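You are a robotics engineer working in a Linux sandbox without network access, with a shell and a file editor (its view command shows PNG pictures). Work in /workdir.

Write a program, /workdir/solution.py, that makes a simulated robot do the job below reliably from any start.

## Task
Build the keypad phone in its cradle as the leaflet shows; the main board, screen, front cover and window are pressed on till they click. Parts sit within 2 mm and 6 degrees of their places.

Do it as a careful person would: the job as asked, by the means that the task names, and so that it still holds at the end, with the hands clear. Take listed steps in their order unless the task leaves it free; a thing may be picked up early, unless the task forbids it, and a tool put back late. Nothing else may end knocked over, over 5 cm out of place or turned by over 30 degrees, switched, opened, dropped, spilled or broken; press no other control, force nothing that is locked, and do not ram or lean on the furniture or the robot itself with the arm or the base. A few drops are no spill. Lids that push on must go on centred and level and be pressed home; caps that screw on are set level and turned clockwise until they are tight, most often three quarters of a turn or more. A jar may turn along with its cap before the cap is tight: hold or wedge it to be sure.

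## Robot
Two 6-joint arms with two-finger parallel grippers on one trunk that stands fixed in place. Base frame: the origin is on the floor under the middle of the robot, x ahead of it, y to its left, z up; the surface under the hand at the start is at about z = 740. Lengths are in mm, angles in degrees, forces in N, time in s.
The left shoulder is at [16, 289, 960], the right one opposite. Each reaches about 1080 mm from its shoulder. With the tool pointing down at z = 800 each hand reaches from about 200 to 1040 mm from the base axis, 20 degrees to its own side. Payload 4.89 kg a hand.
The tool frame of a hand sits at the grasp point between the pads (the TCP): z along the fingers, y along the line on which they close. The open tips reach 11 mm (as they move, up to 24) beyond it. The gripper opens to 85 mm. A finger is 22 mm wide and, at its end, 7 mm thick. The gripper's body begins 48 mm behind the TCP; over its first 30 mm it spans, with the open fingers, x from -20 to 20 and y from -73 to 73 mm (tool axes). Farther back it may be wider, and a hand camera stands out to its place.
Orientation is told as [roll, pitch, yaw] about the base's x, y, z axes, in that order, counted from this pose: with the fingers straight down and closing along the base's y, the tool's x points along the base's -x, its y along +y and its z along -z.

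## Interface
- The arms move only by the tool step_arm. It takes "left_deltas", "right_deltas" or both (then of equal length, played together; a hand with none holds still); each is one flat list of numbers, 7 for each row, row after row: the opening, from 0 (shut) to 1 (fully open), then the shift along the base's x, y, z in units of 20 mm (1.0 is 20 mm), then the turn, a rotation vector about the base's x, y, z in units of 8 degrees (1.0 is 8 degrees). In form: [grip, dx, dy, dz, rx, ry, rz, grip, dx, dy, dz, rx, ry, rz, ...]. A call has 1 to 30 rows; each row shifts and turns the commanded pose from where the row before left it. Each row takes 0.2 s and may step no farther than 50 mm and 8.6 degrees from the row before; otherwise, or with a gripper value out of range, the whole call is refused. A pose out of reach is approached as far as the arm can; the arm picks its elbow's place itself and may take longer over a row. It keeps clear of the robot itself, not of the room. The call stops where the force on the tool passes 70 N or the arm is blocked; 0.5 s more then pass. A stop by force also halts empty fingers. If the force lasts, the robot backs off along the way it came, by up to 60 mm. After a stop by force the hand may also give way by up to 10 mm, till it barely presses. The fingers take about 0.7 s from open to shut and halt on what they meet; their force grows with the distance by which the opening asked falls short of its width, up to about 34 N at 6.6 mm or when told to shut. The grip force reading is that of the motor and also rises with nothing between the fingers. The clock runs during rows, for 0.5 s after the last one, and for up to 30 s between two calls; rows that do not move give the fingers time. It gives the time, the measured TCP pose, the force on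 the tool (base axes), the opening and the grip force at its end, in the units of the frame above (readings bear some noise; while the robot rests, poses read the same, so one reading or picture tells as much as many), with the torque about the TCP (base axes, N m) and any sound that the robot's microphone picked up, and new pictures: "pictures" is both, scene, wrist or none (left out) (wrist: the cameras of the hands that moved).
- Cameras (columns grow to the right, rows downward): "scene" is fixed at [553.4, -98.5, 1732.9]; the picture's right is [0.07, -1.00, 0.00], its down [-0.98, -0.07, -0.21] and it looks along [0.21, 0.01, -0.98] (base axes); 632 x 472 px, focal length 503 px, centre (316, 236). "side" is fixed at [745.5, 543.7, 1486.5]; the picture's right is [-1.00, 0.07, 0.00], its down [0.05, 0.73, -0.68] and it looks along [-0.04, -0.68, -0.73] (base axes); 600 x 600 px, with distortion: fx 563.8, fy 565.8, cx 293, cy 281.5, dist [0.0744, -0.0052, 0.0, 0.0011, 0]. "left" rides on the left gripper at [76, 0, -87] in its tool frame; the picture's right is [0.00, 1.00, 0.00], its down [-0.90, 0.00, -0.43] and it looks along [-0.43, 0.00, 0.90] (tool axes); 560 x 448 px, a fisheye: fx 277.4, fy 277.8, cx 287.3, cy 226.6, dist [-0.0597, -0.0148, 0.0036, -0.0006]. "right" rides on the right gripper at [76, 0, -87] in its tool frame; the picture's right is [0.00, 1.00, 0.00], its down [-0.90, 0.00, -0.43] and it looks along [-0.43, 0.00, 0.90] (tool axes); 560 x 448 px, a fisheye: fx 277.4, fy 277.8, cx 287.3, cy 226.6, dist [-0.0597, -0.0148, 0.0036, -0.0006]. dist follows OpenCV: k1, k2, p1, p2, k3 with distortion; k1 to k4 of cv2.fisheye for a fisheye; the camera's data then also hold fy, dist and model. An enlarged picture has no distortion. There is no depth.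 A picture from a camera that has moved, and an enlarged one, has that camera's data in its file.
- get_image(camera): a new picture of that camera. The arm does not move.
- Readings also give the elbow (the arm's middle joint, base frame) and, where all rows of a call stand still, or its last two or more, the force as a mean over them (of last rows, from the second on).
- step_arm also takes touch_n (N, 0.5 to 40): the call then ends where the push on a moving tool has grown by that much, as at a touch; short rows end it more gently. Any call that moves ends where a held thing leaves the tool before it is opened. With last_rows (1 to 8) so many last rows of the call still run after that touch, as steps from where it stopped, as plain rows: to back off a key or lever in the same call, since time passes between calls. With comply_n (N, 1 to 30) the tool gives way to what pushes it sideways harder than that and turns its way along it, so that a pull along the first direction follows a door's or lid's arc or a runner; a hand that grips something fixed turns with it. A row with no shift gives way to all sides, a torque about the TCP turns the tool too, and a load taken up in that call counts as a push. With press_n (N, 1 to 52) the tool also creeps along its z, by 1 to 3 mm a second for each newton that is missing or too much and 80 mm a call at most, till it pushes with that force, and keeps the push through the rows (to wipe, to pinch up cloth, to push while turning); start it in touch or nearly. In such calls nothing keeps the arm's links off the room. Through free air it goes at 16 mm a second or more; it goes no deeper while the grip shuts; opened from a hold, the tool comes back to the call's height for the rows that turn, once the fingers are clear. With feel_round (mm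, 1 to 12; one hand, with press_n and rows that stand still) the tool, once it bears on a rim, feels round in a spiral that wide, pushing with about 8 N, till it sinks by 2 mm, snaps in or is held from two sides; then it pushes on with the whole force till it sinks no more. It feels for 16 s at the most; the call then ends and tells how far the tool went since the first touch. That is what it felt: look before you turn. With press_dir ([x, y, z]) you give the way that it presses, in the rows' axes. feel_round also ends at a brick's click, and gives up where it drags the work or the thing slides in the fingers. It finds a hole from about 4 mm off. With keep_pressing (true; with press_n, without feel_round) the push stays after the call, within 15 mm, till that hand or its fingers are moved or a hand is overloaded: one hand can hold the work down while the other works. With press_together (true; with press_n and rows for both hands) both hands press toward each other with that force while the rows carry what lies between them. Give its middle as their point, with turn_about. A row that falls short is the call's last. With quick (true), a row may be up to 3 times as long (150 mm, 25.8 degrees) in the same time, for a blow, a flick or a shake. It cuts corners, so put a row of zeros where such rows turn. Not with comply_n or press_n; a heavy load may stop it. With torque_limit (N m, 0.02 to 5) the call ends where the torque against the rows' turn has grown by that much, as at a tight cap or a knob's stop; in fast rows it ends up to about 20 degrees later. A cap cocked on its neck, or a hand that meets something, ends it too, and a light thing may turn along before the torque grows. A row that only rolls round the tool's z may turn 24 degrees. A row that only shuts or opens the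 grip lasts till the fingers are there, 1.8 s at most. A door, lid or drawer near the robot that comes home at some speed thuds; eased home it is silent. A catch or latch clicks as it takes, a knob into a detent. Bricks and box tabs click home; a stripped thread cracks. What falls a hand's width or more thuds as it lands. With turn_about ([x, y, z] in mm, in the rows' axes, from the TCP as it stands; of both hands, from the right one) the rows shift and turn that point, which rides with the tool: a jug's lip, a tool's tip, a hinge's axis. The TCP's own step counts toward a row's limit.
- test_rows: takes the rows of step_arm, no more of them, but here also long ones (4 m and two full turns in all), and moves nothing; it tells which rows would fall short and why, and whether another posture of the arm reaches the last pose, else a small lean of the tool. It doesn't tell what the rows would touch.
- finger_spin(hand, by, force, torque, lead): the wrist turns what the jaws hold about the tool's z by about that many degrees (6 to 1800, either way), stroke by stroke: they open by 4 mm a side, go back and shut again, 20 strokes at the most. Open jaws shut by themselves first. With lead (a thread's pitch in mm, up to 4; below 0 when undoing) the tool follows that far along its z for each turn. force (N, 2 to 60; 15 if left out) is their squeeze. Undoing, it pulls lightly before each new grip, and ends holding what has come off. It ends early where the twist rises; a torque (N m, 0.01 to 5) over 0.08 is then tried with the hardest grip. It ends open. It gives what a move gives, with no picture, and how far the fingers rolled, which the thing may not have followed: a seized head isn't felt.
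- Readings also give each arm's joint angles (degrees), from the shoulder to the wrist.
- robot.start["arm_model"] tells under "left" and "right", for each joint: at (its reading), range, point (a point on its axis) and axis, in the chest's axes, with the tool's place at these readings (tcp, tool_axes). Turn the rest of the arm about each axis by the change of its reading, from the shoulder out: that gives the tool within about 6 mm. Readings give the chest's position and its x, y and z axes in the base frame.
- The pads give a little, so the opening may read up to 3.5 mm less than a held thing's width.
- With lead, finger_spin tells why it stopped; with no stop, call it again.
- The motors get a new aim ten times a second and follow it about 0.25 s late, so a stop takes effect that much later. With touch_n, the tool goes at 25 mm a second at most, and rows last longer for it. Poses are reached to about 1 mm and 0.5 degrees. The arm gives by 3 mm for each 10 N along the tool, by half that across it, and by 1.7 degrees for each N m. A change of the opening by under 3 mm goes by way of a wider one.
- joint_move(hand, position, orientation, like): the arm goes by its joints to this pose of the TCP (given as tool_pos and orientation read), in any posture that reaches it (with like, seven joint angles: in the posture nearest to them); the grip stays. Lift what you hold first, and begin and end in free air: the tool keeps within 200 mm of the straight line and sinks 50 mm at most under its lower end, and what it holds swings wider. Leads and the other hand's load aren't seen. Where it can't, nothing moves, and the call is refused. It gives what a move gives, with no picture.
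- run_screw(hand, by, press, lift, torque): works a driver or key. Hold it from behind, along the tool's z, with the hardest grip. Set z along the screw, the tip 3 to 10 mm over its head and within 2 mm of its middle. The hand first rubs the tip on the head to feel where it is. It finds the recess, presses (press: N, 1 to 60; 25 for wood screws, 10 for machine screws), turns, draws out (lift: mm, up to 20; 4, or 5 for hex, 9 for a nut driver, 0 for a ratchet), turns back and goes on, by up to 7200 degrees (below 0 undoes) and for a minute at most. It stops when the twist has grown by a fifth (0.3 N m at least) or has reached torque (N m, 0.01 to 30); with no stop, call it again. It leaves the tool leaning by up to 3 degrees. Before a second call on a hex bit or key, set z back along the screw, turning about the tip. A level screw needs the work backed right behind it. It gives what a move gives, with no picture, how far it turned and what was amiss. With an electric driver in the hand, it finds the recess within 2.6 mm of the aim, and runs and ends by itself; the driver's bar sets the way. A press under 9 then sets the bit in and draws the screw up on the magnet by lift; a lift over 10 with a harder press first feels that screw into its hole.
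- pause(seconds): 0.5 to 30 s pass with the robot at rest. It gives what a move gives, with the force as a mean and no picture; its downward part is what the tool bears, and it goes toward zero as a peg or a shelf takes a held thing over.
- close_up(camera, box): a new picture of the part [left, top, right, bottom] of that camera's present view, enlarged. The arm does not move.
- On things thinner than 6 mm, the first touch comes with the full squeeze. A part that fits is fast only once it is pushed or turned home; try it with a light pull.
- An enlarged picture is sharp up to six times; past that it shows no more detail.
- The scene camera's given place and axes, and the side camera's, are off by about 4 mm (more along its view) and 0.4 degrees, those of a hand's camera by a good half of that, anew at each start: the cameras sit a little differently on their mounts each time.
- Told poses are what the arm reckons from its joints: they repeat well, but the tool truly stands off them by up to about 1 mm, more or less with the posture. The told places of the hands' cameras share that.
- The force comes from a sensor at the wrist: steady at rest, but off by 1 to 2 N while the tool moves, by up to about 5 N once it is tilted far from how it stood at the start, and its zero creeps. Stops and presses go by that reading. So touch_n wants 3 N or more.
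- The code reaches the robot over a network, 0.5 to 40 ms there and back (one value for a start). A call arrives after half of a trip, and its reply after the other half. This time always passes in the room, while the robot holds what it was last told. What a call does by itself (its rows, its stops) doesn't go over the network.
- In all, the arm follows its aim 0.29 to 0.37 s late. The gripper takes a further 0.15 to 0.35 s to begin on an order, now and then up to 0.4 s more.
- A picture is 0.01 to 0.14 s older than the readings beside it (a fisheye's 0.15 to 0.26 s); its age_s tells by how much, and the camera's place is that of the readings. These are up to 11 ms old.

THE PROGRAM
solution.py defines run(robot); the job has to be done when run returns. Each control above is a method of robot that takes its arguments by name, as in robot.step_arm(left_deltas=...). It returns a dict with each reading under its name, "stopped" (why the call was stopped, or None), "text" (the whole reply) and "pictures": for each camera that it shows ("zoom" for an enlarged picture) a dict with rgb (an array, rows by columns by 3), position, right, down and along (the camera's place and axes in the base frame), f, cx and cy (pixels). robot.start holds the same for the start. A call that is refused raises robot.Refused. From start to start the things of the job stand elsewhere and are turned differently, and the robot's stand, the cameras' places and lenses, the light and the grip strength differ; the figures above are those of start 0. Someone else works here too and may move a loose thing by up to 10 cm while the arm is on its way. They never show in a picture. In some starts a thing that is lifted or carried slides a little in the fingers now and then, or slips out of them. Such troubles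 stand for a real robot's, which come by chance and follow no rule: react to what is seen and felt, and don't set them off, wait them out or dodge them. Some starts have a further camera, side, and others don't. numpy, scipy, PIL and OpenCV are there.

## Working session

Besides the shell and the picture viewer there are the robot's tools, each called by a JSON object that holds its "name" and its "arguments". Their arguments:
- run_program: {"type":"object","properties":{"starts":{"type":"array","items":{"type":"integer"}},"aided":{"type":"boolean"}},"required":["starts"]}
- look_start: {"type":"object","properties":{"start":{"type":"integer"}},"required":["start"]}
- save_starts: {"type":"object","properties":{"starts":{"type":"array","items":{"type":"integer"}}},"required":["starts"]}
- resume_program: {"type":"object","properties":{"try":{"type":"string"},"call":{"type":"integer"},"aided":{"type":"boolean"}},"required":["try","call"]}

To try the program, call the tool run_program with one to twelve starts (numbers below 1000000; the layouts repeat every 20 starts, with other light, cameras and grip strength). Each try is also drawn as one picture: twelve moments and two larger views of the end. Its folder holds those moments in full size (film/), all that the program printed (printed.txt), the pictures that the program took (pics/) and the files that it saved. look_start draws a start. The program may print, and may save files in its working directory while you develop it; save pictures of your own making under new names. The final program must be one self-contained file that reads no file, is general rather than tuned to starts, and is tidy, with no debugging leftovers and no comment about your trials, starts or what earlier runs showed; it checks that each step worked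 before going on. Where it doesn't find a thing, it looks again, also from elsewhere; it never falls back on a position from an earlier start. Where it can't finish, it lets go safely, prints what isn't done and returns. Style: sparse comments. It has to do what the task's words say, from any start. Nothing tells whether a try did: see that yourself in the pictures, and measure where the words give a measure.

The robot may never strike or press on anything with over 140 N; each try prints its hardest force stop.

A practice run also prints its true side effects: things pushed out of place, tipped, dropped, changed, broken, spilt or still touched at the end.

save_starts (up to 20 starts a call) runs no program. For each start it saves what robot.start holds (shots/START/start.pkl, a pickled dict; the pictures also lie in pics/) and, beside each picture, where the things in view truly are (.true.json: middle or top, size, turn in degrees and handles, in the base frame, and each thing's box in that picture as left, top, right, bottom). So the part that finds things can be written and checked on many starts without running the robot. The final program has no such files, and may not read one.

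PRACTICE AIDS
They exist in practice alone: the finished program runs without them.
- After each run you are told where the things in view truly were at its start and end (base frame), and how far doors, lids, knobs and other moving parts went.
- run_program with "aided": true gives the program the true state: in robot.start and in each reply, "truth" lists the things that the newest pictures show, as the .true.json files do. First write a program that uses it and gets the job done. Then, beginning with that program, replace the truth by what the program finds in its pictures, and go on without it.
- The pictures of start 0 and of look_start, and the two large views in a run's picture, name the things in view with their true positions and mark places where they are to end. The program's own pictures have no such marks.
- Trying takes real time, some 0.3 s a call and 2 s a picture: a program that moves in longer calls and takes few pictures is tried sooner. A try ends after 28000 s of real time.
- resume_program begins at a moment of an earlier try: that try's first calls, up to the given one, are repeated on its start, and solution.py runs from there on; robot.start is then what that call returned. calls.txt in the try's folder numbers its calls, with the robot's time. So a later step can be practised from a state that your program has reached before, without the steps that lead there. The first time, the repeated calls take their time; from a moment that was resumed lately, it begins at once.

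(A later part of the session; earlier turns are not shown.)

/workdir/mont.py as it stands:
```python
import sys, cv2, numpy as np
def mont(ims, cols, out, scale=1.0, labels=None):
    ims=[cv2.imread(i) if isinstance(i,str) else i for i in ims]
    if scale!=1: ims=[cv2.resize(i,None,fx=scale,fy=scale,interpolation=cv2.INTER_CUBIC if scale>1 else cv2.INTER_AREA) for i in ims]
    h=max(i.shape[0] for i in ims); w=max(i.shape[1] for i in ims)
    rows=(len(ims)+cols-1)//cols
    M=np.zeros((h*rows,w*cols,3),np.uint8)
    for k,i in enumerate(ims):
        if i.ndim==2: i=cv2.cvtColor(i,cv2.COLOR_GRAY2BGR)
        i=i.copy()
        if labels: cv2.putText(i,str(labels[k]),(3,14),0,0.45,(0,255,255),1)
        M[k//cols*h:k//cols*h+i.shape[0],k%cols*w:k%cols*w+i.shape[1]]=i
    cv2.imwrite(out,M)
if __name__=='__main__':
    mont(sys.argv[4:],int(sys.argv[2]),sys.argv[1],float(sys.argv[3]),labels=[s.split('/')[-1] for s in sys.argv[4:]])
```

View /workdir/start0/pics/000_scene.png

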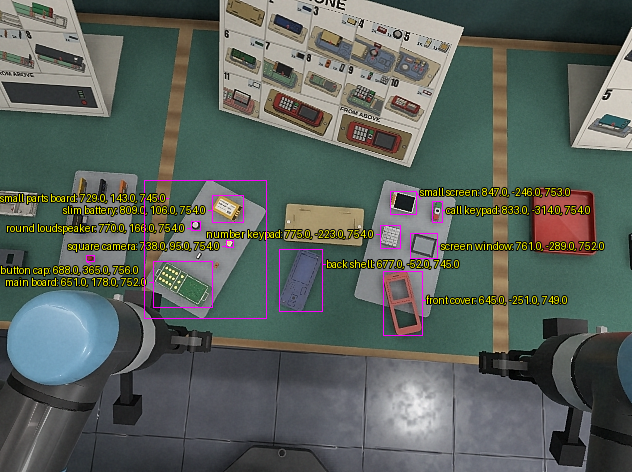

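View /workdir/start0/pics/000_left.png

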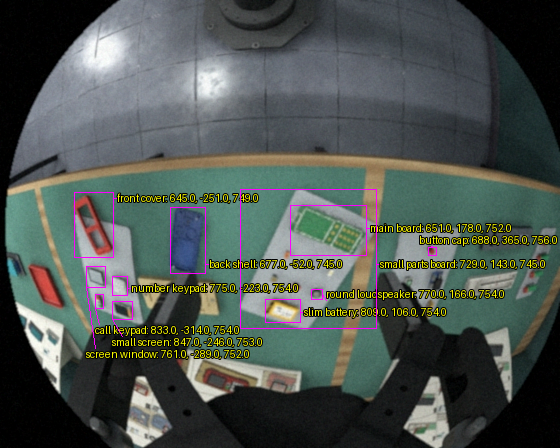

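```bash
cd /workdir; ls -la v runs runs/005_start0 runs/006_start3 | head -120; python3 -c "
import pickle,numpy as np
for r in ['005_start0','006_start3']:
    M=pickle.load(open(f'runs/{r}/meta.pkl','rb'))
    print(r,len(M))
    print([ (i,m['tag']) for i,m in enumerate(M)])
"
```

```text
runs:
total 32
drwxr-xr-x 8 agent agent 4096 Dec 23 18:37 .
drwxr-xr-x 7 agent agent 4096 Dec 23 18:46 ..
drwxr-xr-x 4 agent agent 4096 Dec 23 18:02 002_start0
drwxr-xr-x 3 agent agent 4096 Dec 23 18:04 003_start11
drwxr-xr-x 4 agent agent 4096 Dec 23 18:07 004_start0
drwxr-xr-x 4 agent agent 4096 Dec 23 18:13 005_start0
drwxr-xr-x 4 agent agent 4096 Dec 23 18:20 006_start3
drwxr-xr-x 4 agent agent 4096 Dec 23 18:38 007_start3

runs/005_start0:
total 112704
drwxr-xr-x 4 agent agent      4096 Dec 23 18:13 .
drwxr-xr-x 8 agent agent      4096 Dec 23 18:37 ..
-rw-r--r-- 1 agent agent      4520 Jan  1  1970 calls.txt
drwxr-xr-x 2 agent agent      4096 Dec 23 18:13 film
-rw-r--r-- 1 agent agent   1451722 Jan  1  1970 film.png
-rw-r--r-- 1 agent agent 113898701 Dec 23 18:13 meta.pkl
drwxr-xr-x 2 agent agent     12288 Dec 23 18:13 pics
-rw-r--r-- 1 agent agent      9187 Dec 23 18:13 printed.txt
-rw-r--r-- 1 agent agent      5121 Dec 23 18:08 solution.py

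runs/006_start3:
total 100748
drwxr-xr-x 4 agent agent      4096 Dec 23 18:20 .
drwxr-xr-x 8 agent agent      4096 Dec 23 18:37 ..
-rw-r--r-- 1 agent agent      4003 Jan  1  1970 calls.txt
drwxr-xr-x 2 agent agent      4096 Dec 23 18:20 film
-rw-r--r-- 1 agent agent   1452288 Jan  1  1970 film.png
-rw-r--r-- 1 agent agent 101661644 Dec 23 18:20 meta.pkl
drwxr-xr-x 2 agent agent     12288 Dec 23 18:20 pics
-rw-r--r-- 1 agent agent      7734 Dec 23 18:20 printed.txt
-rw-r--r-- 1 agent agent      5248 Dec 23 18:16 solution.py

v:
total 5060
drwxr-xr-x 2 agent agent    4096 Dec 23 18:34 .
drwxr-xr-x 7 agent agent    4096 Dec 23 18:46 ..
-rw-r--r-- 1 agent agent 2179750 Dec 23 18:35 a.png
-rw-r--r-- 1 agent agent 1279972 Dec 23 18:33 b.png
-rw-r--r-- 1 agent agent 1704434 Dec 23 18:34 c.png
005_start0 121
[(0, 'cradle'), (1, 'cradle'), (2, 'cradle'), (3, 'cradle'), (4, 'cradle'), (5, 'cradle'), (6, 'cradle'), (7, 'cradle'), (8, 'cradle'), (9, 'cradle'), (10, 'cradle'), (11, 'cradle'), (12, 'cradle'), (13, 'cradle'), (14, 'shell'), (15, 'shell'), (16, 'shell'), (17, 'shell'), (18, 'shell'), (19, 'shell'), (20, 'shell'), (21, 'shell'), (22, 'shell'), (23, 'shell'), (24, 'shell'), (25, 'shell'), (26, 'shell'), (27, 'shell'), (28, 'shell'), (29, 'shell'), (30, 'shell'), (31, 'shell'), (32, 'shell'), (33, 'shell'), (34, 'shell'), (35, 'shell'), (36, 'shell'), (37, 'shell'), (38, 'board'), (39, 'board'), (40, 'board'), (41, 'board'), (42, 'board'), (43, 'board'), (44, 'board'), (45, 'board'), (46, 'board'), (47, 'board'), (48, 'board'), (49, 'board'), (50, 'board'), (51, 'board'), (52, 'board'), (53, 'board'), (54, 'battery'), (55, 'speaker'), (56, 'motor'), (57, 'camera'), (58, 'torch'), (59, 'earpiece'), (60, 'mic'), (61, 'battery'), (62, 'speaker'), (63, 'motor'), (64, 'camera'),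 (65, 'torch'), (66, 'earpiece'), (67, 'mic'), (68, 'battery'), (69, 'speaker'), (70, 'motor'), (71, 'camera'), (72, 'torch'), (73, 'earpiece'), (74, 'mic'), (75, 'battery'), (76, 'speaker'), (77, 'motor'), (78, 'camera'), (79, 'torch'), (80, 'earpiece'), (81, 'mic'), (82, 'cradle'), (83, 'cradle'), (84, 'cradle'), (85, 'cradle'), (86, 'cradle'), (87, 'cradle'), (88, 'cradle'), (89, 'cradle'), (90, 'cradle'), (91, 'cradle'), (92, 'cradle'), (93, 'numpad'), (94, 'callpad'), (95, 'screen'), (96, 'window'), (97, 'cover'), (98, 'cover'), (99, 'cover'), (100, 'numpad'), (101, 'callpad'), (102, 'screen'), (103, 'window'), (104, 'cover'), (105, 'cover'), (106, 'cover'), (107, 'numpad'), (108, 'callpad'), (109, 'screen'), (110, 'window'), (111, 'cover'), (112, 'cover'), (113, 'cover'), (114, 'numpad'), (115, 'callpad'), (116, 'screen'), (117, 'window'), (118, 'cover'), (119, 'cover'), (120, 'cover')]
006_start3 108
[(0, 'cradle'), (1, 'cradle'), (2, 'cradle'), (3, 'cradle'), (4, 'cradle'), (5, 'cradle'), (6, 'cradle'), (7, 'cradle'), (8, 'cradle'), (9, 'cradle'), (10, 'cradle'), (11, 'cradle'), (12, 'cradle'), (13, 'cradle'), (14, 'cradle2'), (15, 'cradle2'), (16, 'cradle2'), (17, 'shell'), (18, 'shell'), (19, 'shell'), (20, 'shell'), (21, 'shell'), (22, 'shell'), (23, 'shell'), (24, 'shell'), (25, 'shell'), (26, 'shell'), (27, 'shell'), (28, 'shell'), (29, 'shell'), (30, 'shell'), (31, 'shell'), (32, 'shell'), (33, 'shell'), (34, 'shell'), (35, 'shell'), (36, 'shell'), (37, 'shell'), (38, 'shell'), (39, 'shell'), (40, 'shell'), (41, 'board'), (42, 'board'), (43, 'board'), (44, 'board'), (45, 'board'), (46, 'board'), (47, 'board'), (48, 'board'), (49, 'board'), (50, 'board'), (51, 'board'), (52, 'board'), (53, 'board'), (54, 'board'), (55, 'board'), (56, 'board'), (57, 'battery'),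 (58, 'speaker'), (59, 'motor'), (60, 'camera'), (61, 'torch'), (62, 'earpiece'), (63, 'mic'), (64, 'battery'), (65, 'speaker'), (66, 'motor'), (67, 'camera'), (68, 'torch'), (69, 'earpiece'), (70, 'mic'), (71, 'battery'), (72, 'speaker'), (73, 'motor'), (74, 'camera'), (75, 'torch'), (76, 'earpiece'), (77, 'mic'), (78, 'battery'), (79, 'speaker'), (80, 'motor'), (81, 'camera'), (82, 'torch'), (83, 'earpiece'), (84, 'mic'), (85, 'cradle'), (86, 'cradle'), (87, 'cradle'), (88, 'cradle'), (89, 'cradle'), (90, 'cradle'), (91, 'cradle'), (92, 'cradle'), (93, 'cradle'), (94, 'cradle'), (95, 'cradle'), (96, 'cover'), (97, 'cover'), (98, 'cover'), (99, 'cover'), (100, 'cover'), (101, 'cover'), (102, 'cover'), (103, 'cover'), (104, 'cover'), (105, 'cover'), (106, 'cover'), (107, 'cover')]
```

```bash
cd /workdir; python3 -c "
import pickle,numpy as np
from scipy.spatial.transform import Rotation as Rot
np.set_printoptions(suppress=True,linewidth=200,precision=2)
for r in ['005_start0','006_start3']:
    M=pickle.load(open(f'runs/{r}/meta.pkl','rb'))
    for i,m in enumerate(M):
        R=Rot.from_euler('xyz',m['to'],degrees=True).as_matrix()
        d=np.array(m['position'])-m['tp']
        if i%2==0: print(r[:3],i,m['hand'][0],m['tag'],m['tp'],m['to'],'hand',R.T@d,'base res',d-R@[-76,0,87])
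"
```

```text
005 0 l cradle [821.4 -96.  833.1] [-0.2 -0.1  0. ] hand [-76.45   0.4   86.64] base res [-0.45  0.4  -0.37]
005 2 l cradle [ 798.3 -128.5  843.4] [ -0.2  -0.6 -52.5] hand [-76.76  -0.33  86.91] base res [-0.72  0.4  -0.1 ]
005 4 l cradle [ 775.8 -118.4  931.8] [ -0.2  -0.5 -82.3] hand [-76.22  -0.9   87.17] base res [-0.92  0.1   0.17]
005 6 l cradle [753.3 -67.5 893.2] [ 0.1 -1.  15. ] hand [-76.25   0.49  87.04] base res [-0.37  0.41  0.04]
005 8 l cradle [730.3 -77.4 981.2] [ 0.  -1.1 44.9] hand [-75.98   0.85  87.17] base res [-0.59  0.62  0.18]
005 10 l cradle [ 703.  -104.8  935.1] [ 14.4 -14.9 -46.9] hand [-76.18  -0.13  87.31] base res [-0.31  0.04  0.21]
005 12 l cradle [ 689.1 -123.5  951.1] [ 22.3 -22.   -4.5] hand [-76.67   0.54  87.11] base res [-0.7   0.52  0.04]
005 14 l shell [666.7 -80.8 883.8] [  7.1  -8.2 -62.5] hand [-76.46  -0.65  87.34] base res [-0.84  0.12  0.19]
005 16 l shell [666.7 -80.8 883.8] [  7.1  -8.2 -62.5] hand [-76.42  -0.57  87.32] base res [-0.74  0.12  0.19]
005 18 l shell [528.9 -38.5 917.5] [ 35.7 -31.  -72.5] hand [-76.21  -0.35  87.67] base res [-0.75  0.13  0.18]
005 20 l shell [528.9 -38.5 917.5] [ 35.7 -31.  -72.5] hand [-76.07  -0.35  87.72] base res [-0.75  0.03  0.28]
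005 22 l shell [616.7  11.7 883.9] [ 7.3 -8.7 27.4] hand [-76.58   0.79  87.19] base res [-0.9   0.39  0.19]
005 24 l shell [616.7  11.7 883.9] [ 7.3 -8.7 27.4] hand [-76.57   0.81  87.28] base res [-0.9   0.39  0.29]
005 26 l shell [585.2 -92.5 919.7] [ 27.7 -26.   21.2] hand [-76.44   0.37  87.03] base res [-0.56  0.12 -0.02]
005 28 l shell [585.2 -92.5 919.7] [ 27.7 -26.   21.2] hand [-76.48   0.32  86.95] base res [-0.56  0.12 -0.12]
005 30 l shell [587.1 -85.8 885.1] [   0.8   -2.4 -152.1] hand [-75.2   -0.75  87.04] base res [-1.06  0.29  0.07]
005 32 l shell [587.1 -85.8 885.1] [   0.8   -2.4 -152.1] hand [-75.2   -0.75  87.04] base res [-1.06  0.29  0.07]
005 34 l shell [625.4  39.6 919.9] [  28.   -26.2 -159. ] hand [-74.92  -0.43  87.17] base res [-1.09  0.08  0.43]
005 36 l shell [625.4  39.6 919.9] [  28.   -26.2 -159. ] hand [-74.89  -0.36  87.11] base res [-1.09 -0.02  0.43]
005 38 l board [647.2 172.3 891.5] [  1.2  -2.4 -69.1] hand [-76.15  -0.69  87.4 ] base res [-0.71 -0.09  0.38]
005 40 l board [647.2 172.3 891.5] [  1.2  -2.4 -69.1] hand [-76.06  -0.72  87.5 ] base res [-0.71 -0.19  0.48]
005 42 l board [514.7 230.7 925.5] [ 28.1 -26.1 -76.1] hand [-76.14  -0.48  87.36] base res [-0.62  0.02  0.02]
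005 44 l board [514.7 230.7 925.5] [ 28.1 -26.1 -76.1] hand [-76.08  -0.36  87.38] base res [-0.52  0.02  0.12]
005 46 l board [608.9 271.  892.3] [ 0.9 -2.5 21. ] hand [-76.52   0.47  87.22] base res [-0.66  0.25  0.21]
005 48 l board [608.9 271.  892.3] [ 0.9 -2.5 21. ] hand [-76.52   0.47  87.22] base res [-0.66  0.25  0.21]
005 50 l board [550.2 138.8 925.7] [ 27.7 -26.3  14.1] hand [-76.26   0.84  86.98] base res [-0.57  0.64  0.22]
005 52 l board [550.2 138.8 925.7] [ 27.7 -26.3  14.1] hand [-76.19   0.96  87.  ] base res [-0.57  0.74  0.32]
005 54 l battery [767.2 198.9 884. ] [ 0.9 -2.6 21. ] hand [-76.34   0.25  87.56] base res [-0.43  0.1   0.55]
005 56 l motor [712.4 223.1 884.5] [ 0.9 -2.6 20.9] hand [-76.11   0.76  86.94] base res [-0.37  0.67 -0.05]
005 58 l torch [682.1 278.4 884. ] [ 0.8 -2.6 21. ] hand [-76.39   0.54  87.46] base res [-0.57  0.36  0.45]
005 60 l mic [649.9 207.7 882.6] [ 0.9 -2.6 21. ] hand [-76.19   0.94  87.34] base res [-0.53  0.8   0.35]
005 62 l speaker [673.3 135.1 911.7] [ 32.2 -29.   11.7] hand [-76.25   0.65  87.24] base res [-0.56  0.31  0.36]
005 64 l camera [641.   64.  911.5] [ 32.3 -29.   11.7] hand [-76.06   0.74  86.88] base res [-0.33  0.63  0.23]
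005 66 l earpiece [611.5 121.  910.6] [ 32.3 -29.1  11.7] hand [-76.1    0.65  87.07] base res [-0.38  0.44  0.31]
005 68 l battery [681.3 155.  912.4] [ 32.6 -29.1 -78.1] hand [-75.87  -0.59  87.59] base res [-0.79 -0.19  0.22]
005 70 l motor [626.3 180.2 911.7] [ 32.3 -29.2 -78.3] hand [-76.06  -0.34  87.78] base res [-0.75  0.13  0.38]
005 72 l torch [596.2 235.1 912.2] [ 32.3 -29.3 -78.4] hand [-76.07  -0.47  87.7 ] base res [-0.8   0.07  0.26]
005 74 l mic [564.2 163.7 911.4] [ 32.3 -29.2 -78.3] hand [-76.24  -0.21  87.4 ] base res [-0.45  0.23  0.08]
005 76 l speaker [765.9 160.2 884.4] [  0.8  -2.7 -69.1] hand [-76.1   -0.62  87.3 ] base res [-0.62 -0.12  0.29]
005 78 l camera [733.2  89.3 884.2] [  0.8  -2.6 -69.1] hand [-76.34  -0.58  87.27] base res [-0.67  0.12  0.25]
005 80 l earpiece [703.7 146.2 883.8] [  0.8  -2.6 -69.1] hand [-76.43  -0.23  87.07] base res [-0.37  0.32  0.05]
005 82 r cradle [833.7 -96.7 832. ] [-0.1  0.   0. ] hand [-75.4    0.45  87.  ] base res [0.6  0.45 0.  ]
005 84 r cradle [ 790.2 -156.8  834.4] [  0.    0.2 -90.1] hand [-76.5    0.17  86.93] base res [ 0.17  0.5  -0.06]
005 86 r cradle [865.1 -98.4 835.2] [-0.2  0.1 -0.1] hand [-75.25   0.76  87.47] base res [0.75 0.76 0.47]
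005 88 r cradle [790.6 -69.8 920.6] [-0.1  0.  90. ] hand [-75.1   -0.45  87.2 ] base res [0.45 0.9  0.2 ]
005 90 r cradle [841.2 -96.3 817.8] [ 0.  17.5 -0.1] hand [-74.84   0.22  86.71] base res [ 1.02  0.22 -0.63]
005 92 r cradle [767.  -78.  877.9] [ -0.1 -22.3 -45.1] hand [-75.81   0.59  87.41] base res [0.43 0.4  0.45]
005 94 r callpad [ 843.9 -241.1  809.8] [ 0.1 -2.4 77.9] hand [-75.21  -0.58  87.23] base res [0.73 0.64 0.26]
005 96 r window [ 771.7 -215.8  808.1] [ 0.  -2.4 77.9] hand [-75.13  -0.2   87.02] base res [0.38 0.81 0.06]
005 98 r cover [ 656.1 -177.7  804.4] [ 0.  -2.4 78. ] hand [-75.19  -0.28  86.92] base res [ 0.44  0.74 -0.04]
005 100 r numpad [ 758.9 -281.7  837.5] [ -0.1 -42.3  78.3] hand [-75.2   -0.14  86.55] base res [0.32 0.85 0.2 ]
005 102 r screen [ 830.  -303.9  836.1] [ -0.1 -42.3  78.3] hand [-75.35  -0.18  86.68] base res [0.32 0.65 0.2 ]
005 104 r cover [ 628.3 -309.1  832.7] [ -0.1 -42.3  78.3] hand [-75.47   0.21  86.66] base res [-0.08  0.65  0.1 ]
005 106 r cover [ 628.3 -309.1  832.7] [ -0.1 -42.3  78.3] hand [-75.47   0.21  86.66] base res [-0.08  0.65  0.1 ]
005 108 r callpad [ 770.  -300.5  837. ] [ -0.1 -42.3 -11.9] hand [-75.53   0.59  86.84] base res [0.57 0.49 0.2 ]
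005 110 r window [ 698.  -275.1  835.4] [ -0.1 -42.4 -11.9] hand [-75.66   0.53  87.1 ] base res [0.29 0.48 0.3 ]
005 112 r cover [ 581.7 -236.8  832.9] [ -0.1 -42.4 -11.9] hand [-75.57   0.1   86.61] base res [ 0.59 -0.02  0.  ]
005 114 r numpad [ 843.4 -237.5  809.9] [  0.   -2.4 -12.1] hand [-75.38   0.56  87.23] base res [0.71 0.42 0.26]
005 116 r screen [ 915.3 -260.2  808.5] [  0.   -2.5 -12.1] hand [-75.54   0.5   87.08] base res [0.55 0.39 0.1 ]
005 118 r cover [ 714.3 -264.2  804.7] [  0.1  -2.5 -12.2] hand [-75.23   0.47  87.06] base res [0.85 0.3  0.1 ]
005 120 r cover [ 714.3 -264.2  804.7] [  0.1  -2.5 -12.2] hand [-75.13   0.5   87.06] base res [0.95 0.3  0.1 ]
006 0 l cradle [737.   12.  832.1] [0.  0.  0.1] hand [-74.7   -0.27  87.3 ] base res [ 1.3  -0.27  0.3 ]
006 2 l cradle [714.8 -27.2 831.7] [  0.    0.2 -60.1] hand [-74.93   0.81  87.24] base res [ 1.23 -0.52  0.24]
006 4 l cradle [692.5 -17.2 920.2] [  0.    0.1 -89.7] hand [-75.65   1.2   87.47] base res [ 1.2  -0.35  0.47]
006 6 l cradle [715.2  49.2 831.8] [-0.2  0.  60. ] hand [-75.26  -1.15  87.1 ] base res [1.36 0.07 0.1 ]
006 8 l cradle [692.6  38.8 920.2] [-0.1  0.1 89.8] hand [-75.85  -1.12  87.27] base res [1.12 0.15 0.27]
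006 10 l cradle [665.4  11.2 874.3] [  0.  -20.1  -0.1] hand [-74.73  -0.17  86.77] base res [ 1.27 -0.18  0.22]
006 12 l cradle [673.1  -8.2 874.3] [ -0.2 -20.   45. ] hand [-74.97  -1.22  86.98] base res [ 1.55 -0.18  0.34]
006 14 l cradle2 [715.4  56.5 803.9] [0.2 0.  0.3] hand [-74.7  -0.2  87.2] base res [ 1.3 -0.2  0.2]
006 16 l cradle2 [675.1 105.3 826.2] [  0.  -40.1 -69.8] hand [-75.21   0.81  86.73] base res [ 1.02 -0.45  0.31]
006 18 l shell [641.6  -4.2 806.5] [  0.1   0.  -38.8] hand [-74.51   0.42  87.3 ] base res [ 1.42 -0.6   0.3 ]
006 20 l shell [641.6  -4.2 806.5] [  0.1   0.  -38.8] hand [-74.43   0.49  87.2 ] base res [ 1.52 -0.6   0.2 ]
006 22 l shell [529.6  85.5 839.5] [ -0.1 -34.9 -38.7] hand [-74.63   0.69  86.57] base res [ 1.5  -0.31  0.43]
006 24 l shell [529.6  85.5 839.5] [ -0.1 -34.9 -38.7] hand [-74.62   0.91  86.68] base res [ 1.6  -0.11  0.53]
006 26 l shell [631.  100.7 806.5] [-0.1 -0.4 51. ] hand [-75.26  -0.85  87.33] base res [1.13 0.04 0.33]
006 28 l shell [631.  100.7 806.5] [-0.1 -0.4 51. ] hand [-75.32  -0.78  87.33] base res [1.03 0.04 0.33]
006 30 l shell [540.5 -11.4 840.6] [ -0.3 -35.   51.3] hand [-75.18  -0.89  86.82] base res [1.18 0.05 0.33]
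006 32 l shell [540.5 -11.4 840.6] [ -0.3 -35.   51.3] hand [-75.13  -0.97  86.78] base res [1.28 0.05 0.33]
006 34 l shell [544.9  -4.9 805.6] [  -0.3    0.1 -129. ] hand [-76.14   1.06  87.07] base res [ 0.91 -0.56  0.07]
006 36 l shell [544.9  -4.9 805.6] [  -0.3    0.1 -129. ] hand [-76.14   1.06  87.07] base res [ 0.91 -0.56  0.07]
006 38 l shell [628.3  97.5 840.3] [   0.2  -35.  -129.2] hand [-75.86   1.2   87.54] base res [ 1.05 -0.61  0.53]
006 40 l shell [628.3  97.5 840.3] [   0.2  -35.  -129.2] hand [-75.74   1.18  87.46] base res [ 0.95 -0.71  0.53]
006 42 l board [626.7 257.4 813.5] [-0.1 -0.1 -7.1] hand [-74.44   0.03  87.33] base res [ 1.55 -0.16  0.33]
006 44 l board [626.7 257.4 813.5] [-0.1 -0.1 -7.1] hand [-74.44   0.03  87.33] base res [ 1.55 -0.16  0.33]
006 46 l board [484.5 274.9 847.4] [ -0.2 -35.3  -7.2] hand [-74.61  -0.13  86.89] base res [ 1.18 -0.28  0.71]
006 48 l board [484.5 274.9 847.4] [ -0.2 -35.3  -7.2] hand [-74.69  -0.14  86.94] base res [ 1.08 -0.28  0.71]
006 50 l board [562.3 341.3 813.7] [-0.1  0.1 83. ] hand [-75.9   -1.09  87.77] base res [ 1.09 -0.04  0.77]
006 52 l board [562.3 341.3 813.7] [-0.1  0.1 83. ] hand [-75.92  -0.99  87.77] base res [ 0.99 -0.04  0.77]
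006 54 l board [545.3 198.3 847.4] [ -0.1 -35.2  82.7] hand [-75.52  -1.    87.42] base res [1.01 0.02 0.62]
006 56 l board [545.3 198.3 847.4] [ -0.1 -35.2  82.7] hand [-75.52  -1.    87.42] base res [1.01 0.02 0.62]
006 58 l speaker [679.1 365.3 806. ] [-0.1  0.1 83. ] hand [-75.88  -1.29  87.37] base res [ 1.29 -0.04  0.37]
006 60 l camera [669.5 287.3 806.2] [ 0.  0. 83.] hand [-75.55  -0.91  87.3 ] base res [0.96 0.33 0.3 ]
006 62 l earpiece [624.4 332.9 805.2] [ 0.   0.  82.9] hand [-75.41  -1.33  86.9 ] base res [ 1.39  0.42 -0.1 ]
006 64 l battery [716.8 185.9 833.8] [  0.2 -40.2  82.8] hand [-75.59  -1.09  87.06] base res [1.11 0.14 0.3 ]
006 66 l motor [657.8 193.1 833.5] [  0.  -40.2  82.8] hand [-75.55  -1.3   87.28] base res [1.31 0.   0.5 ]
006 68 l torch [613.  236.7 833.5] [ -0.1 -40.1  82.9] hand [-75.7   -1.37  87.28] base res [ 1.36 -0.12  0.41]
006 70 l mic [603.2 158.9 832.8] [  0.  -40.2  82.9] hand [-75.61  -0.99  87.07] base res [1.02 0.13 0.3 ]
006 72 l speaker [610.5 297.5 833.1] [  0.1 -40.   -7. ] hand [-74.67   0.1   86.55] base res [ 1.31 -0.06  0.51]
006 74 l camera [600.4 219.9 833. ] [  0.1 -40.   -7. ] hand [-74.8   -0.01  86.53] base res [ 1.21 -0.16  0.41]
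006 76 l earpiece [555.7 266.5 831.9] [  0.  -40.2  -7. ] hand [-74.5    0.06  86.52] base res [ 1.45 -0.12  0.6 ]
006 78 l battery [798.4 236.4 805.5] [-0.2 -0.2 -7. ] hand [-74.46  -0.22  87.46] base res [ 1.5  -0.4   0.47]
006 80 l motor [739.6 243.1 805.7] [-0.2 -0.1 -7. ] hand [-74.44   0.01  87.33] base res [ 1.55 -0.18  0.33]
006 82 l torch [694.5 287.6 805.4] [-0.3 -0.1 -7. ] hand [-74.53  -0.26  87.23] base res [ 1.43 -0.43  0.23]
006 84 l mic [684.3 209.4 804.6] [-0.2 -0.1 -7. ] hand [-74.53  -0.1   86.93] base res [ 1.45 -0.28 -0.07]
006 86 r cradle [720.   10.6 920.8] [-0.1  0.   0.1] hand [-76.2   -0.72  87.  ] base res [-0.2  -0.72  0.  ]
006 88 r cradle [692.7 -17.9 920.7] [ -0.1   0.1 -89.9] hand [-75.05  -0.42  87.07] base res [-0.42 -0.95  0.07]
006 90 r cradle [692.8  70.1 834. ] [-0.1  0.2 90. ] hand [-76.5    0.15  87.13] base res [-0.15 -0.5   0.14]
006 92 r cradle [665.9  11.  875.1] [  0.1 -20.    0.2] hand [-75.41  -1.    87.26] base res [ 0.47 -0.99  0.44]
006 94 r cradle [674.   -8.5 875.3] [ -0.3 -20.   44.9] hand [-76.57  -0.42  87.14] base res [-0.11 -0.71 -0.06]
006 96 r cover [ 651.9 -209.2  811.9] [  0.1  -0.1 -16.1] hand [-76.04  -0.92  87.33] base res [-0.29 -0.87  0.33]
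006 98 r cover [ 651.9 -209.2  811.9] [  0.1  -0.1 -16.1] hand [-76.07  -0.82  87.33] base res [-0.29 -0.77  0.33]
006 100 r cover [ 522.1 -171.9  829.4] [  0.2 -40.2 -16. ] hand [-75.75  -0.96  86.93] base res [-0.04 -0.99  0.1 ]
006 102 r cover [ 558.1 -263.1  839.1] [  0.  -40.3  73.9] hand [-76.42   0.1   87.75] base res [-0.32 -0.75  0.3 ]
006 104 r cover [ 558.1 -263.1  839.1] [  0.  -40.3  73.9] hand [-76.35   0.13  87.69] base res [-0.32 -0.65  0.3 ]
006 106 r cover [ 599.7 -117.   812. ] [ 0.  -0.2 74.2] hand [-76.48   0.3   87.27] base res [-0.42 -0.38  0.27]
```

```bash
cd /workdir; cat runs/007_start3/printed.txt | cut -c1-150; python3 - <<'E'
import pickle
from mont import mont
M=pickle.load(open('runs/006_start3/meta.pkl','rb'))
mont([M[i]['rgb'] for i in [0,4,17,41,57,58,59,60,61,62,63,96]],4,'v/a.png',0.7,[M[i]['tag'] for i in [0,4,17,41,57,58,59,60,61,62,63,96]])
M=pickle.load(open('runs/005_start0/meta.pkl','rb'))
I=[93,94,95,96,100,101,102,103,68,69,70,71]
mont([M[i]['rgb'] for i in I],4,'v/b.png',0.7,[M[i]['tag'] for i in I])
E
```

```text
[0 0 0] (0, 0, 0) 0 moved-cmd [0.1 0.2 0.1] [-0.1  0.   0. ] abs [599.8 149.7 799.4] 0.8
[0 0 0] (0, 0, 0) 0 moved-cmd [0. 0. 0.] [0. 0. 0.] abs [599.8 149.7 799.4] 0.8
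[0 0 0] (0, 0, 0) 0 moved-cmd [0. 0. 0.] [0. 0. 0.] abs [599.8 149.7 799.4] 0.8
[0.1 0.  0. ] (0, 0, 0) 0 moved-cmd [-0.1  0.   0. ] [0. 0. 0.] abs [599.8 149.7 799.4] 0.8
[0.1 0.  0. ] (0, 0, 0) 0 moved-cmd [-0.1  0.   0. ] [0. 0. 0.] abs [599.8 149.7 799.4] 0.7
[0.1 0.  0. ] (0, 0, 0) 0 moved-cmd [-0.1  0.   0. ] [0. 0. 0.] abs [599.8 149.7 799.4] 0.8
[0.1 0.  0. ] (0, 0, 0) 0 moved-cmd [-0.1  0.   0. ] [0. 0. 0.] abs [599.8 149.7 799.4] 0.8
[0.1 0.  0. ] (0, 0, 0) 0 moved-cmd [-0.1  0.   0. ] [0. 0. 0.] abs [599.8 149.7 799.4] 0.8
[-0.3  0.   0. ] (0, 0, 0) 0 moved-cmd [0.3 0.  0.1] [0. 0. 0.] abs [599.8 149.7 799.5] 0.8
[-0.3  0.   0. ] (0, 0, 0) 0 moved-cmd [ 0.3  0.  -0.1] [0. 0. 0.] abs [599.8 149.7 799.4] 0.8
[-0.3  0.   0. ] (0, 0, 0) 0 moved-cmd [0.3 0.  0. ] [0. 0. 0.] abs [599.8 149.7 799.4] 0.7
[-0.3  0.   0. ] (0, 0, 0) 0 moved-cmd [-0.6  0.1  0.2] [0. 0. 0.] abs [598.9 149.8 799.6] 0.8
[0.  0.3 0. ] (0, 0, 0) 0 moved-cmd [ 0.  -0.3  0. ] [0. 0. 0.] abs [598.9 149.8 799.6] 0.8
[0.  0.3 0. ] (0, 0, 0) 0 moved-cmd [ 0.  -0.3  0. ] [0. 0. 0.] abs [598.9 149.8 799.6] 0.8
[0.  0.3 0. ] (0, 0, 0) 0 moved-cmd [ 0.1  0.6 -0.1] [0. 0. 0.] abs [599.  150.7 799.5] 0.8
[0.  0.3 0. ] (0, 0, 0) 0 moved-cmd [ 0.  -0.3  0. ] [0. 0. 0.] abs [599.  150.7 799.5] 0.7
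[ 0.   0.  -0.3] (0, 0, 0) 0 moved-cmd [0.  0.  0.3] [0. 0. 0.] abs [599.  150.7 799.5] 0.8
[ 0.   0.  -0.3] (0, 0, 0) 0 moved-cmd [0.  0.  0.3] [0. 0. 0.] abs [599.  150.7 799.5] 0.8
[ 0.   0.  -0.3] (0, 0, 0) 0 moved-cmd [0.  0.  0.3] [0. 0. 0.] abs [599.  150.7 799.5] 0.8
[ 0.   0.  -0.3] (0, 0, 0) 0 moved-cmd [ 0.1  0.  -0.8] [0. 0. 0.] abs [599.1 150.7 798.4] 0.8
[0 0 1] (0, 0, 0) 0 moved-cmd [-0.1  0.   0.1] [0. 0. 0.] abs [599.  150.7 799.5] 0.7
[0 0 1] (0, 0, 0) 0 moved-cmd [-0.1  0.1 -0.1] [0. 0. 0.] abs [598.9 150.8 800.4] 0.8
[0 0 1] (0, 0, 0) 0 moved-cmd [ 0.1 -0.1  0.1] [0. 0. 0.] abs [599.  150.7 801.5] 0.8
[ 0  0 -5] (0, 0, 0) 1 moved-cmd [0.1 0.  0.5] [0. 0. 0.] abs [599.1 150.7 797. ] 1.0
[ 0  0 -5] (0, 0, 0) 1 moved-cmd [ 0.  -0.1 -0.5] [0. 0. 0.] abs [599.1 150.6 791.5] 1.0
[ 0  0 -5] (0, 0, 0) 1 moved-cmd [-0.1  0.   0.6] [0. 0. 0.] abs [599.  150.6 787.1] 0.9
[0 0 5] (0, 0, 0) 3 moved-cmd [ 0.   0.1 -0.5] [0. 0. 0.] abs [599.  150.7 791.6] 1.4
[0 0 5] (0, 0, 0) 3 moved-cmd [-0.1 -0.2  0.3] [0. 0. 0.] abs [598.9 150.5 796.9] 1.4
[0 0 5] (0, 0, 0) 3 moved-cmd [0.  0.4 0.1] [0. 0. 0.] abs [598.9 150.9 802. ] 1.4
[0 0 0] (0, 0.2, 0) 0 moved-cmd [ 0.   0.  -0.1] [ 0.  -0.2  0. ] abs [598.9 150.9 801.9] 0.8
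[0 0 0] (0, 0.2, 0) 0 moved-cmd [0. 0. 0.] [0.1 0.3 0. ] abs [598.9 150.9 801.9] 0.8
[0 0 0] (0, 0.2, 0) 0 moved-cmd [0.1 0.  0.1] [-0.1 -0.2  0. ] abs [599.  150.9 802. ] 0.7
[0 0 0] (0, 0, 0.3) 0 moved-cmd [0. 0. 0.] [ 0.   0.  -0.3] abs [599.  150.9 802. ] 0.8
[0 0 0] (0, 0, 0.3) 0 moved-cmd [0. 0. 0.] [0.  0.  0.2] abs [599.  150.9 802. ] 0.8
[0 0 0] (0, 0, 0.3) 0 moved-cmd [0. 0. 0.] [0.  0.  0.3] abs [599.  150.9 802. ] 0.8
[  0   0 -10] (0, 0, 0) 1 moved-cmd [ 0.2 -0.1  0. ] [ 0.   0.  -0.1] abs [599.2 150.8 792. ] 1.0
[0 0 0] (0, 0, 0) 0 moved-cmd [0.1 0.  0. ] [0. 0. 0.] abs [599.3 150.8 792. ] 0.8
[ 0  0 10] (0, 0, 0) 1 moved-cmd [-0.2 -0.1 -0.9] [0. 0. 0.] abs [599.1 150.7 801.1] 0.9
[0 0 0] (0, 0, 0) 0 moved-cmd [0. 0. 0.] [0. 0. 0.] abs [599.1 150.7 801.1] 0.8
[  0   0 -10] (0, 0, 0) 1 moved-cmd [ 0.  -0.1  0.5] [0. 0. 0.] abs [599.1 150.6 791.6] 1.0
[0 0 0] (0, 0, 0) 0 moved-cmd [0.1 0.  0. ] [0. 0. 0.] abs [599.2 150.6 791.6] 0.8
[ 0  0 10] (0, 0, 0) 1 moved-cmd [-0.1  0.1  0. ] [0. 0. 0.] abs [599.1 150.7 801.6] 0.9
[0 0 0] (0, 0, 0) 0 moved-cmd [-0.1  0.  -0.1] [0. 0. 0.] abs [599.  150.7 801.5] 0.8
[  0   0 -10] (0, 0, 0) 1 moved-cmd [-0.2  0.1  0.2] [0. 0. 0.] abs [598.8 150.8 791.7] 1.0
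[0 0 0] (0, 0, 0) 0 moved-cmd [0.1 0.  0. ] [0. 0. 0.] abs [598.9 150.8 791.7] 0.8
[ 0  0 10] (0, 0, 0) 1 moved-cmd [ 0.1  0.1 -0.3] [0. 0. 0.] abs [599.  150.9 801.4] 1.0
[0 0 0] (0, 0, 0) 0 moved-cmd [ 0.   0.  -0.1] [0. 0. 0.] abs [599.  150.9 801.3] 0.8
[ 0  0 -3] (0, 0, 0) 1 moved-cmd [ 0.  -0.3  0.7] [0. 0. 0.] abs [599.  150.6 799. ] 0.9
[0 0 3] (0, 0, 0) 1 moved-cmd [ 0.1  0.1 -0.8] [0. 0. 0.] abs [599.1 150.7 801.2] 1.0
[ 0  0 -3] (0, 0, 0) 1 moved-cmd [-0.1  0.   0.8] [0. 0. 0.] abs [599.  150.7 799. ] 1.0
[0 0 3] (0, 0, 0) 1 moved-cmd [-0.2  0.  -0.5] [0. 0. 0.] abs [598.8 150.7 801.5] 1.0
[ 0  0 -3] (0, 0, 0) 1 moved-cmd [ 0.1  0.  -0.2] [0. 0. 0.] abs [598.9 150.7 798.3] 1.0
[0 0 3] (0, 0, 0) 1 moved-cmd [-0.2 -0.1  0.1] [0. 0. 0.] abs [598.7 150.6 801.4] 1.0
```

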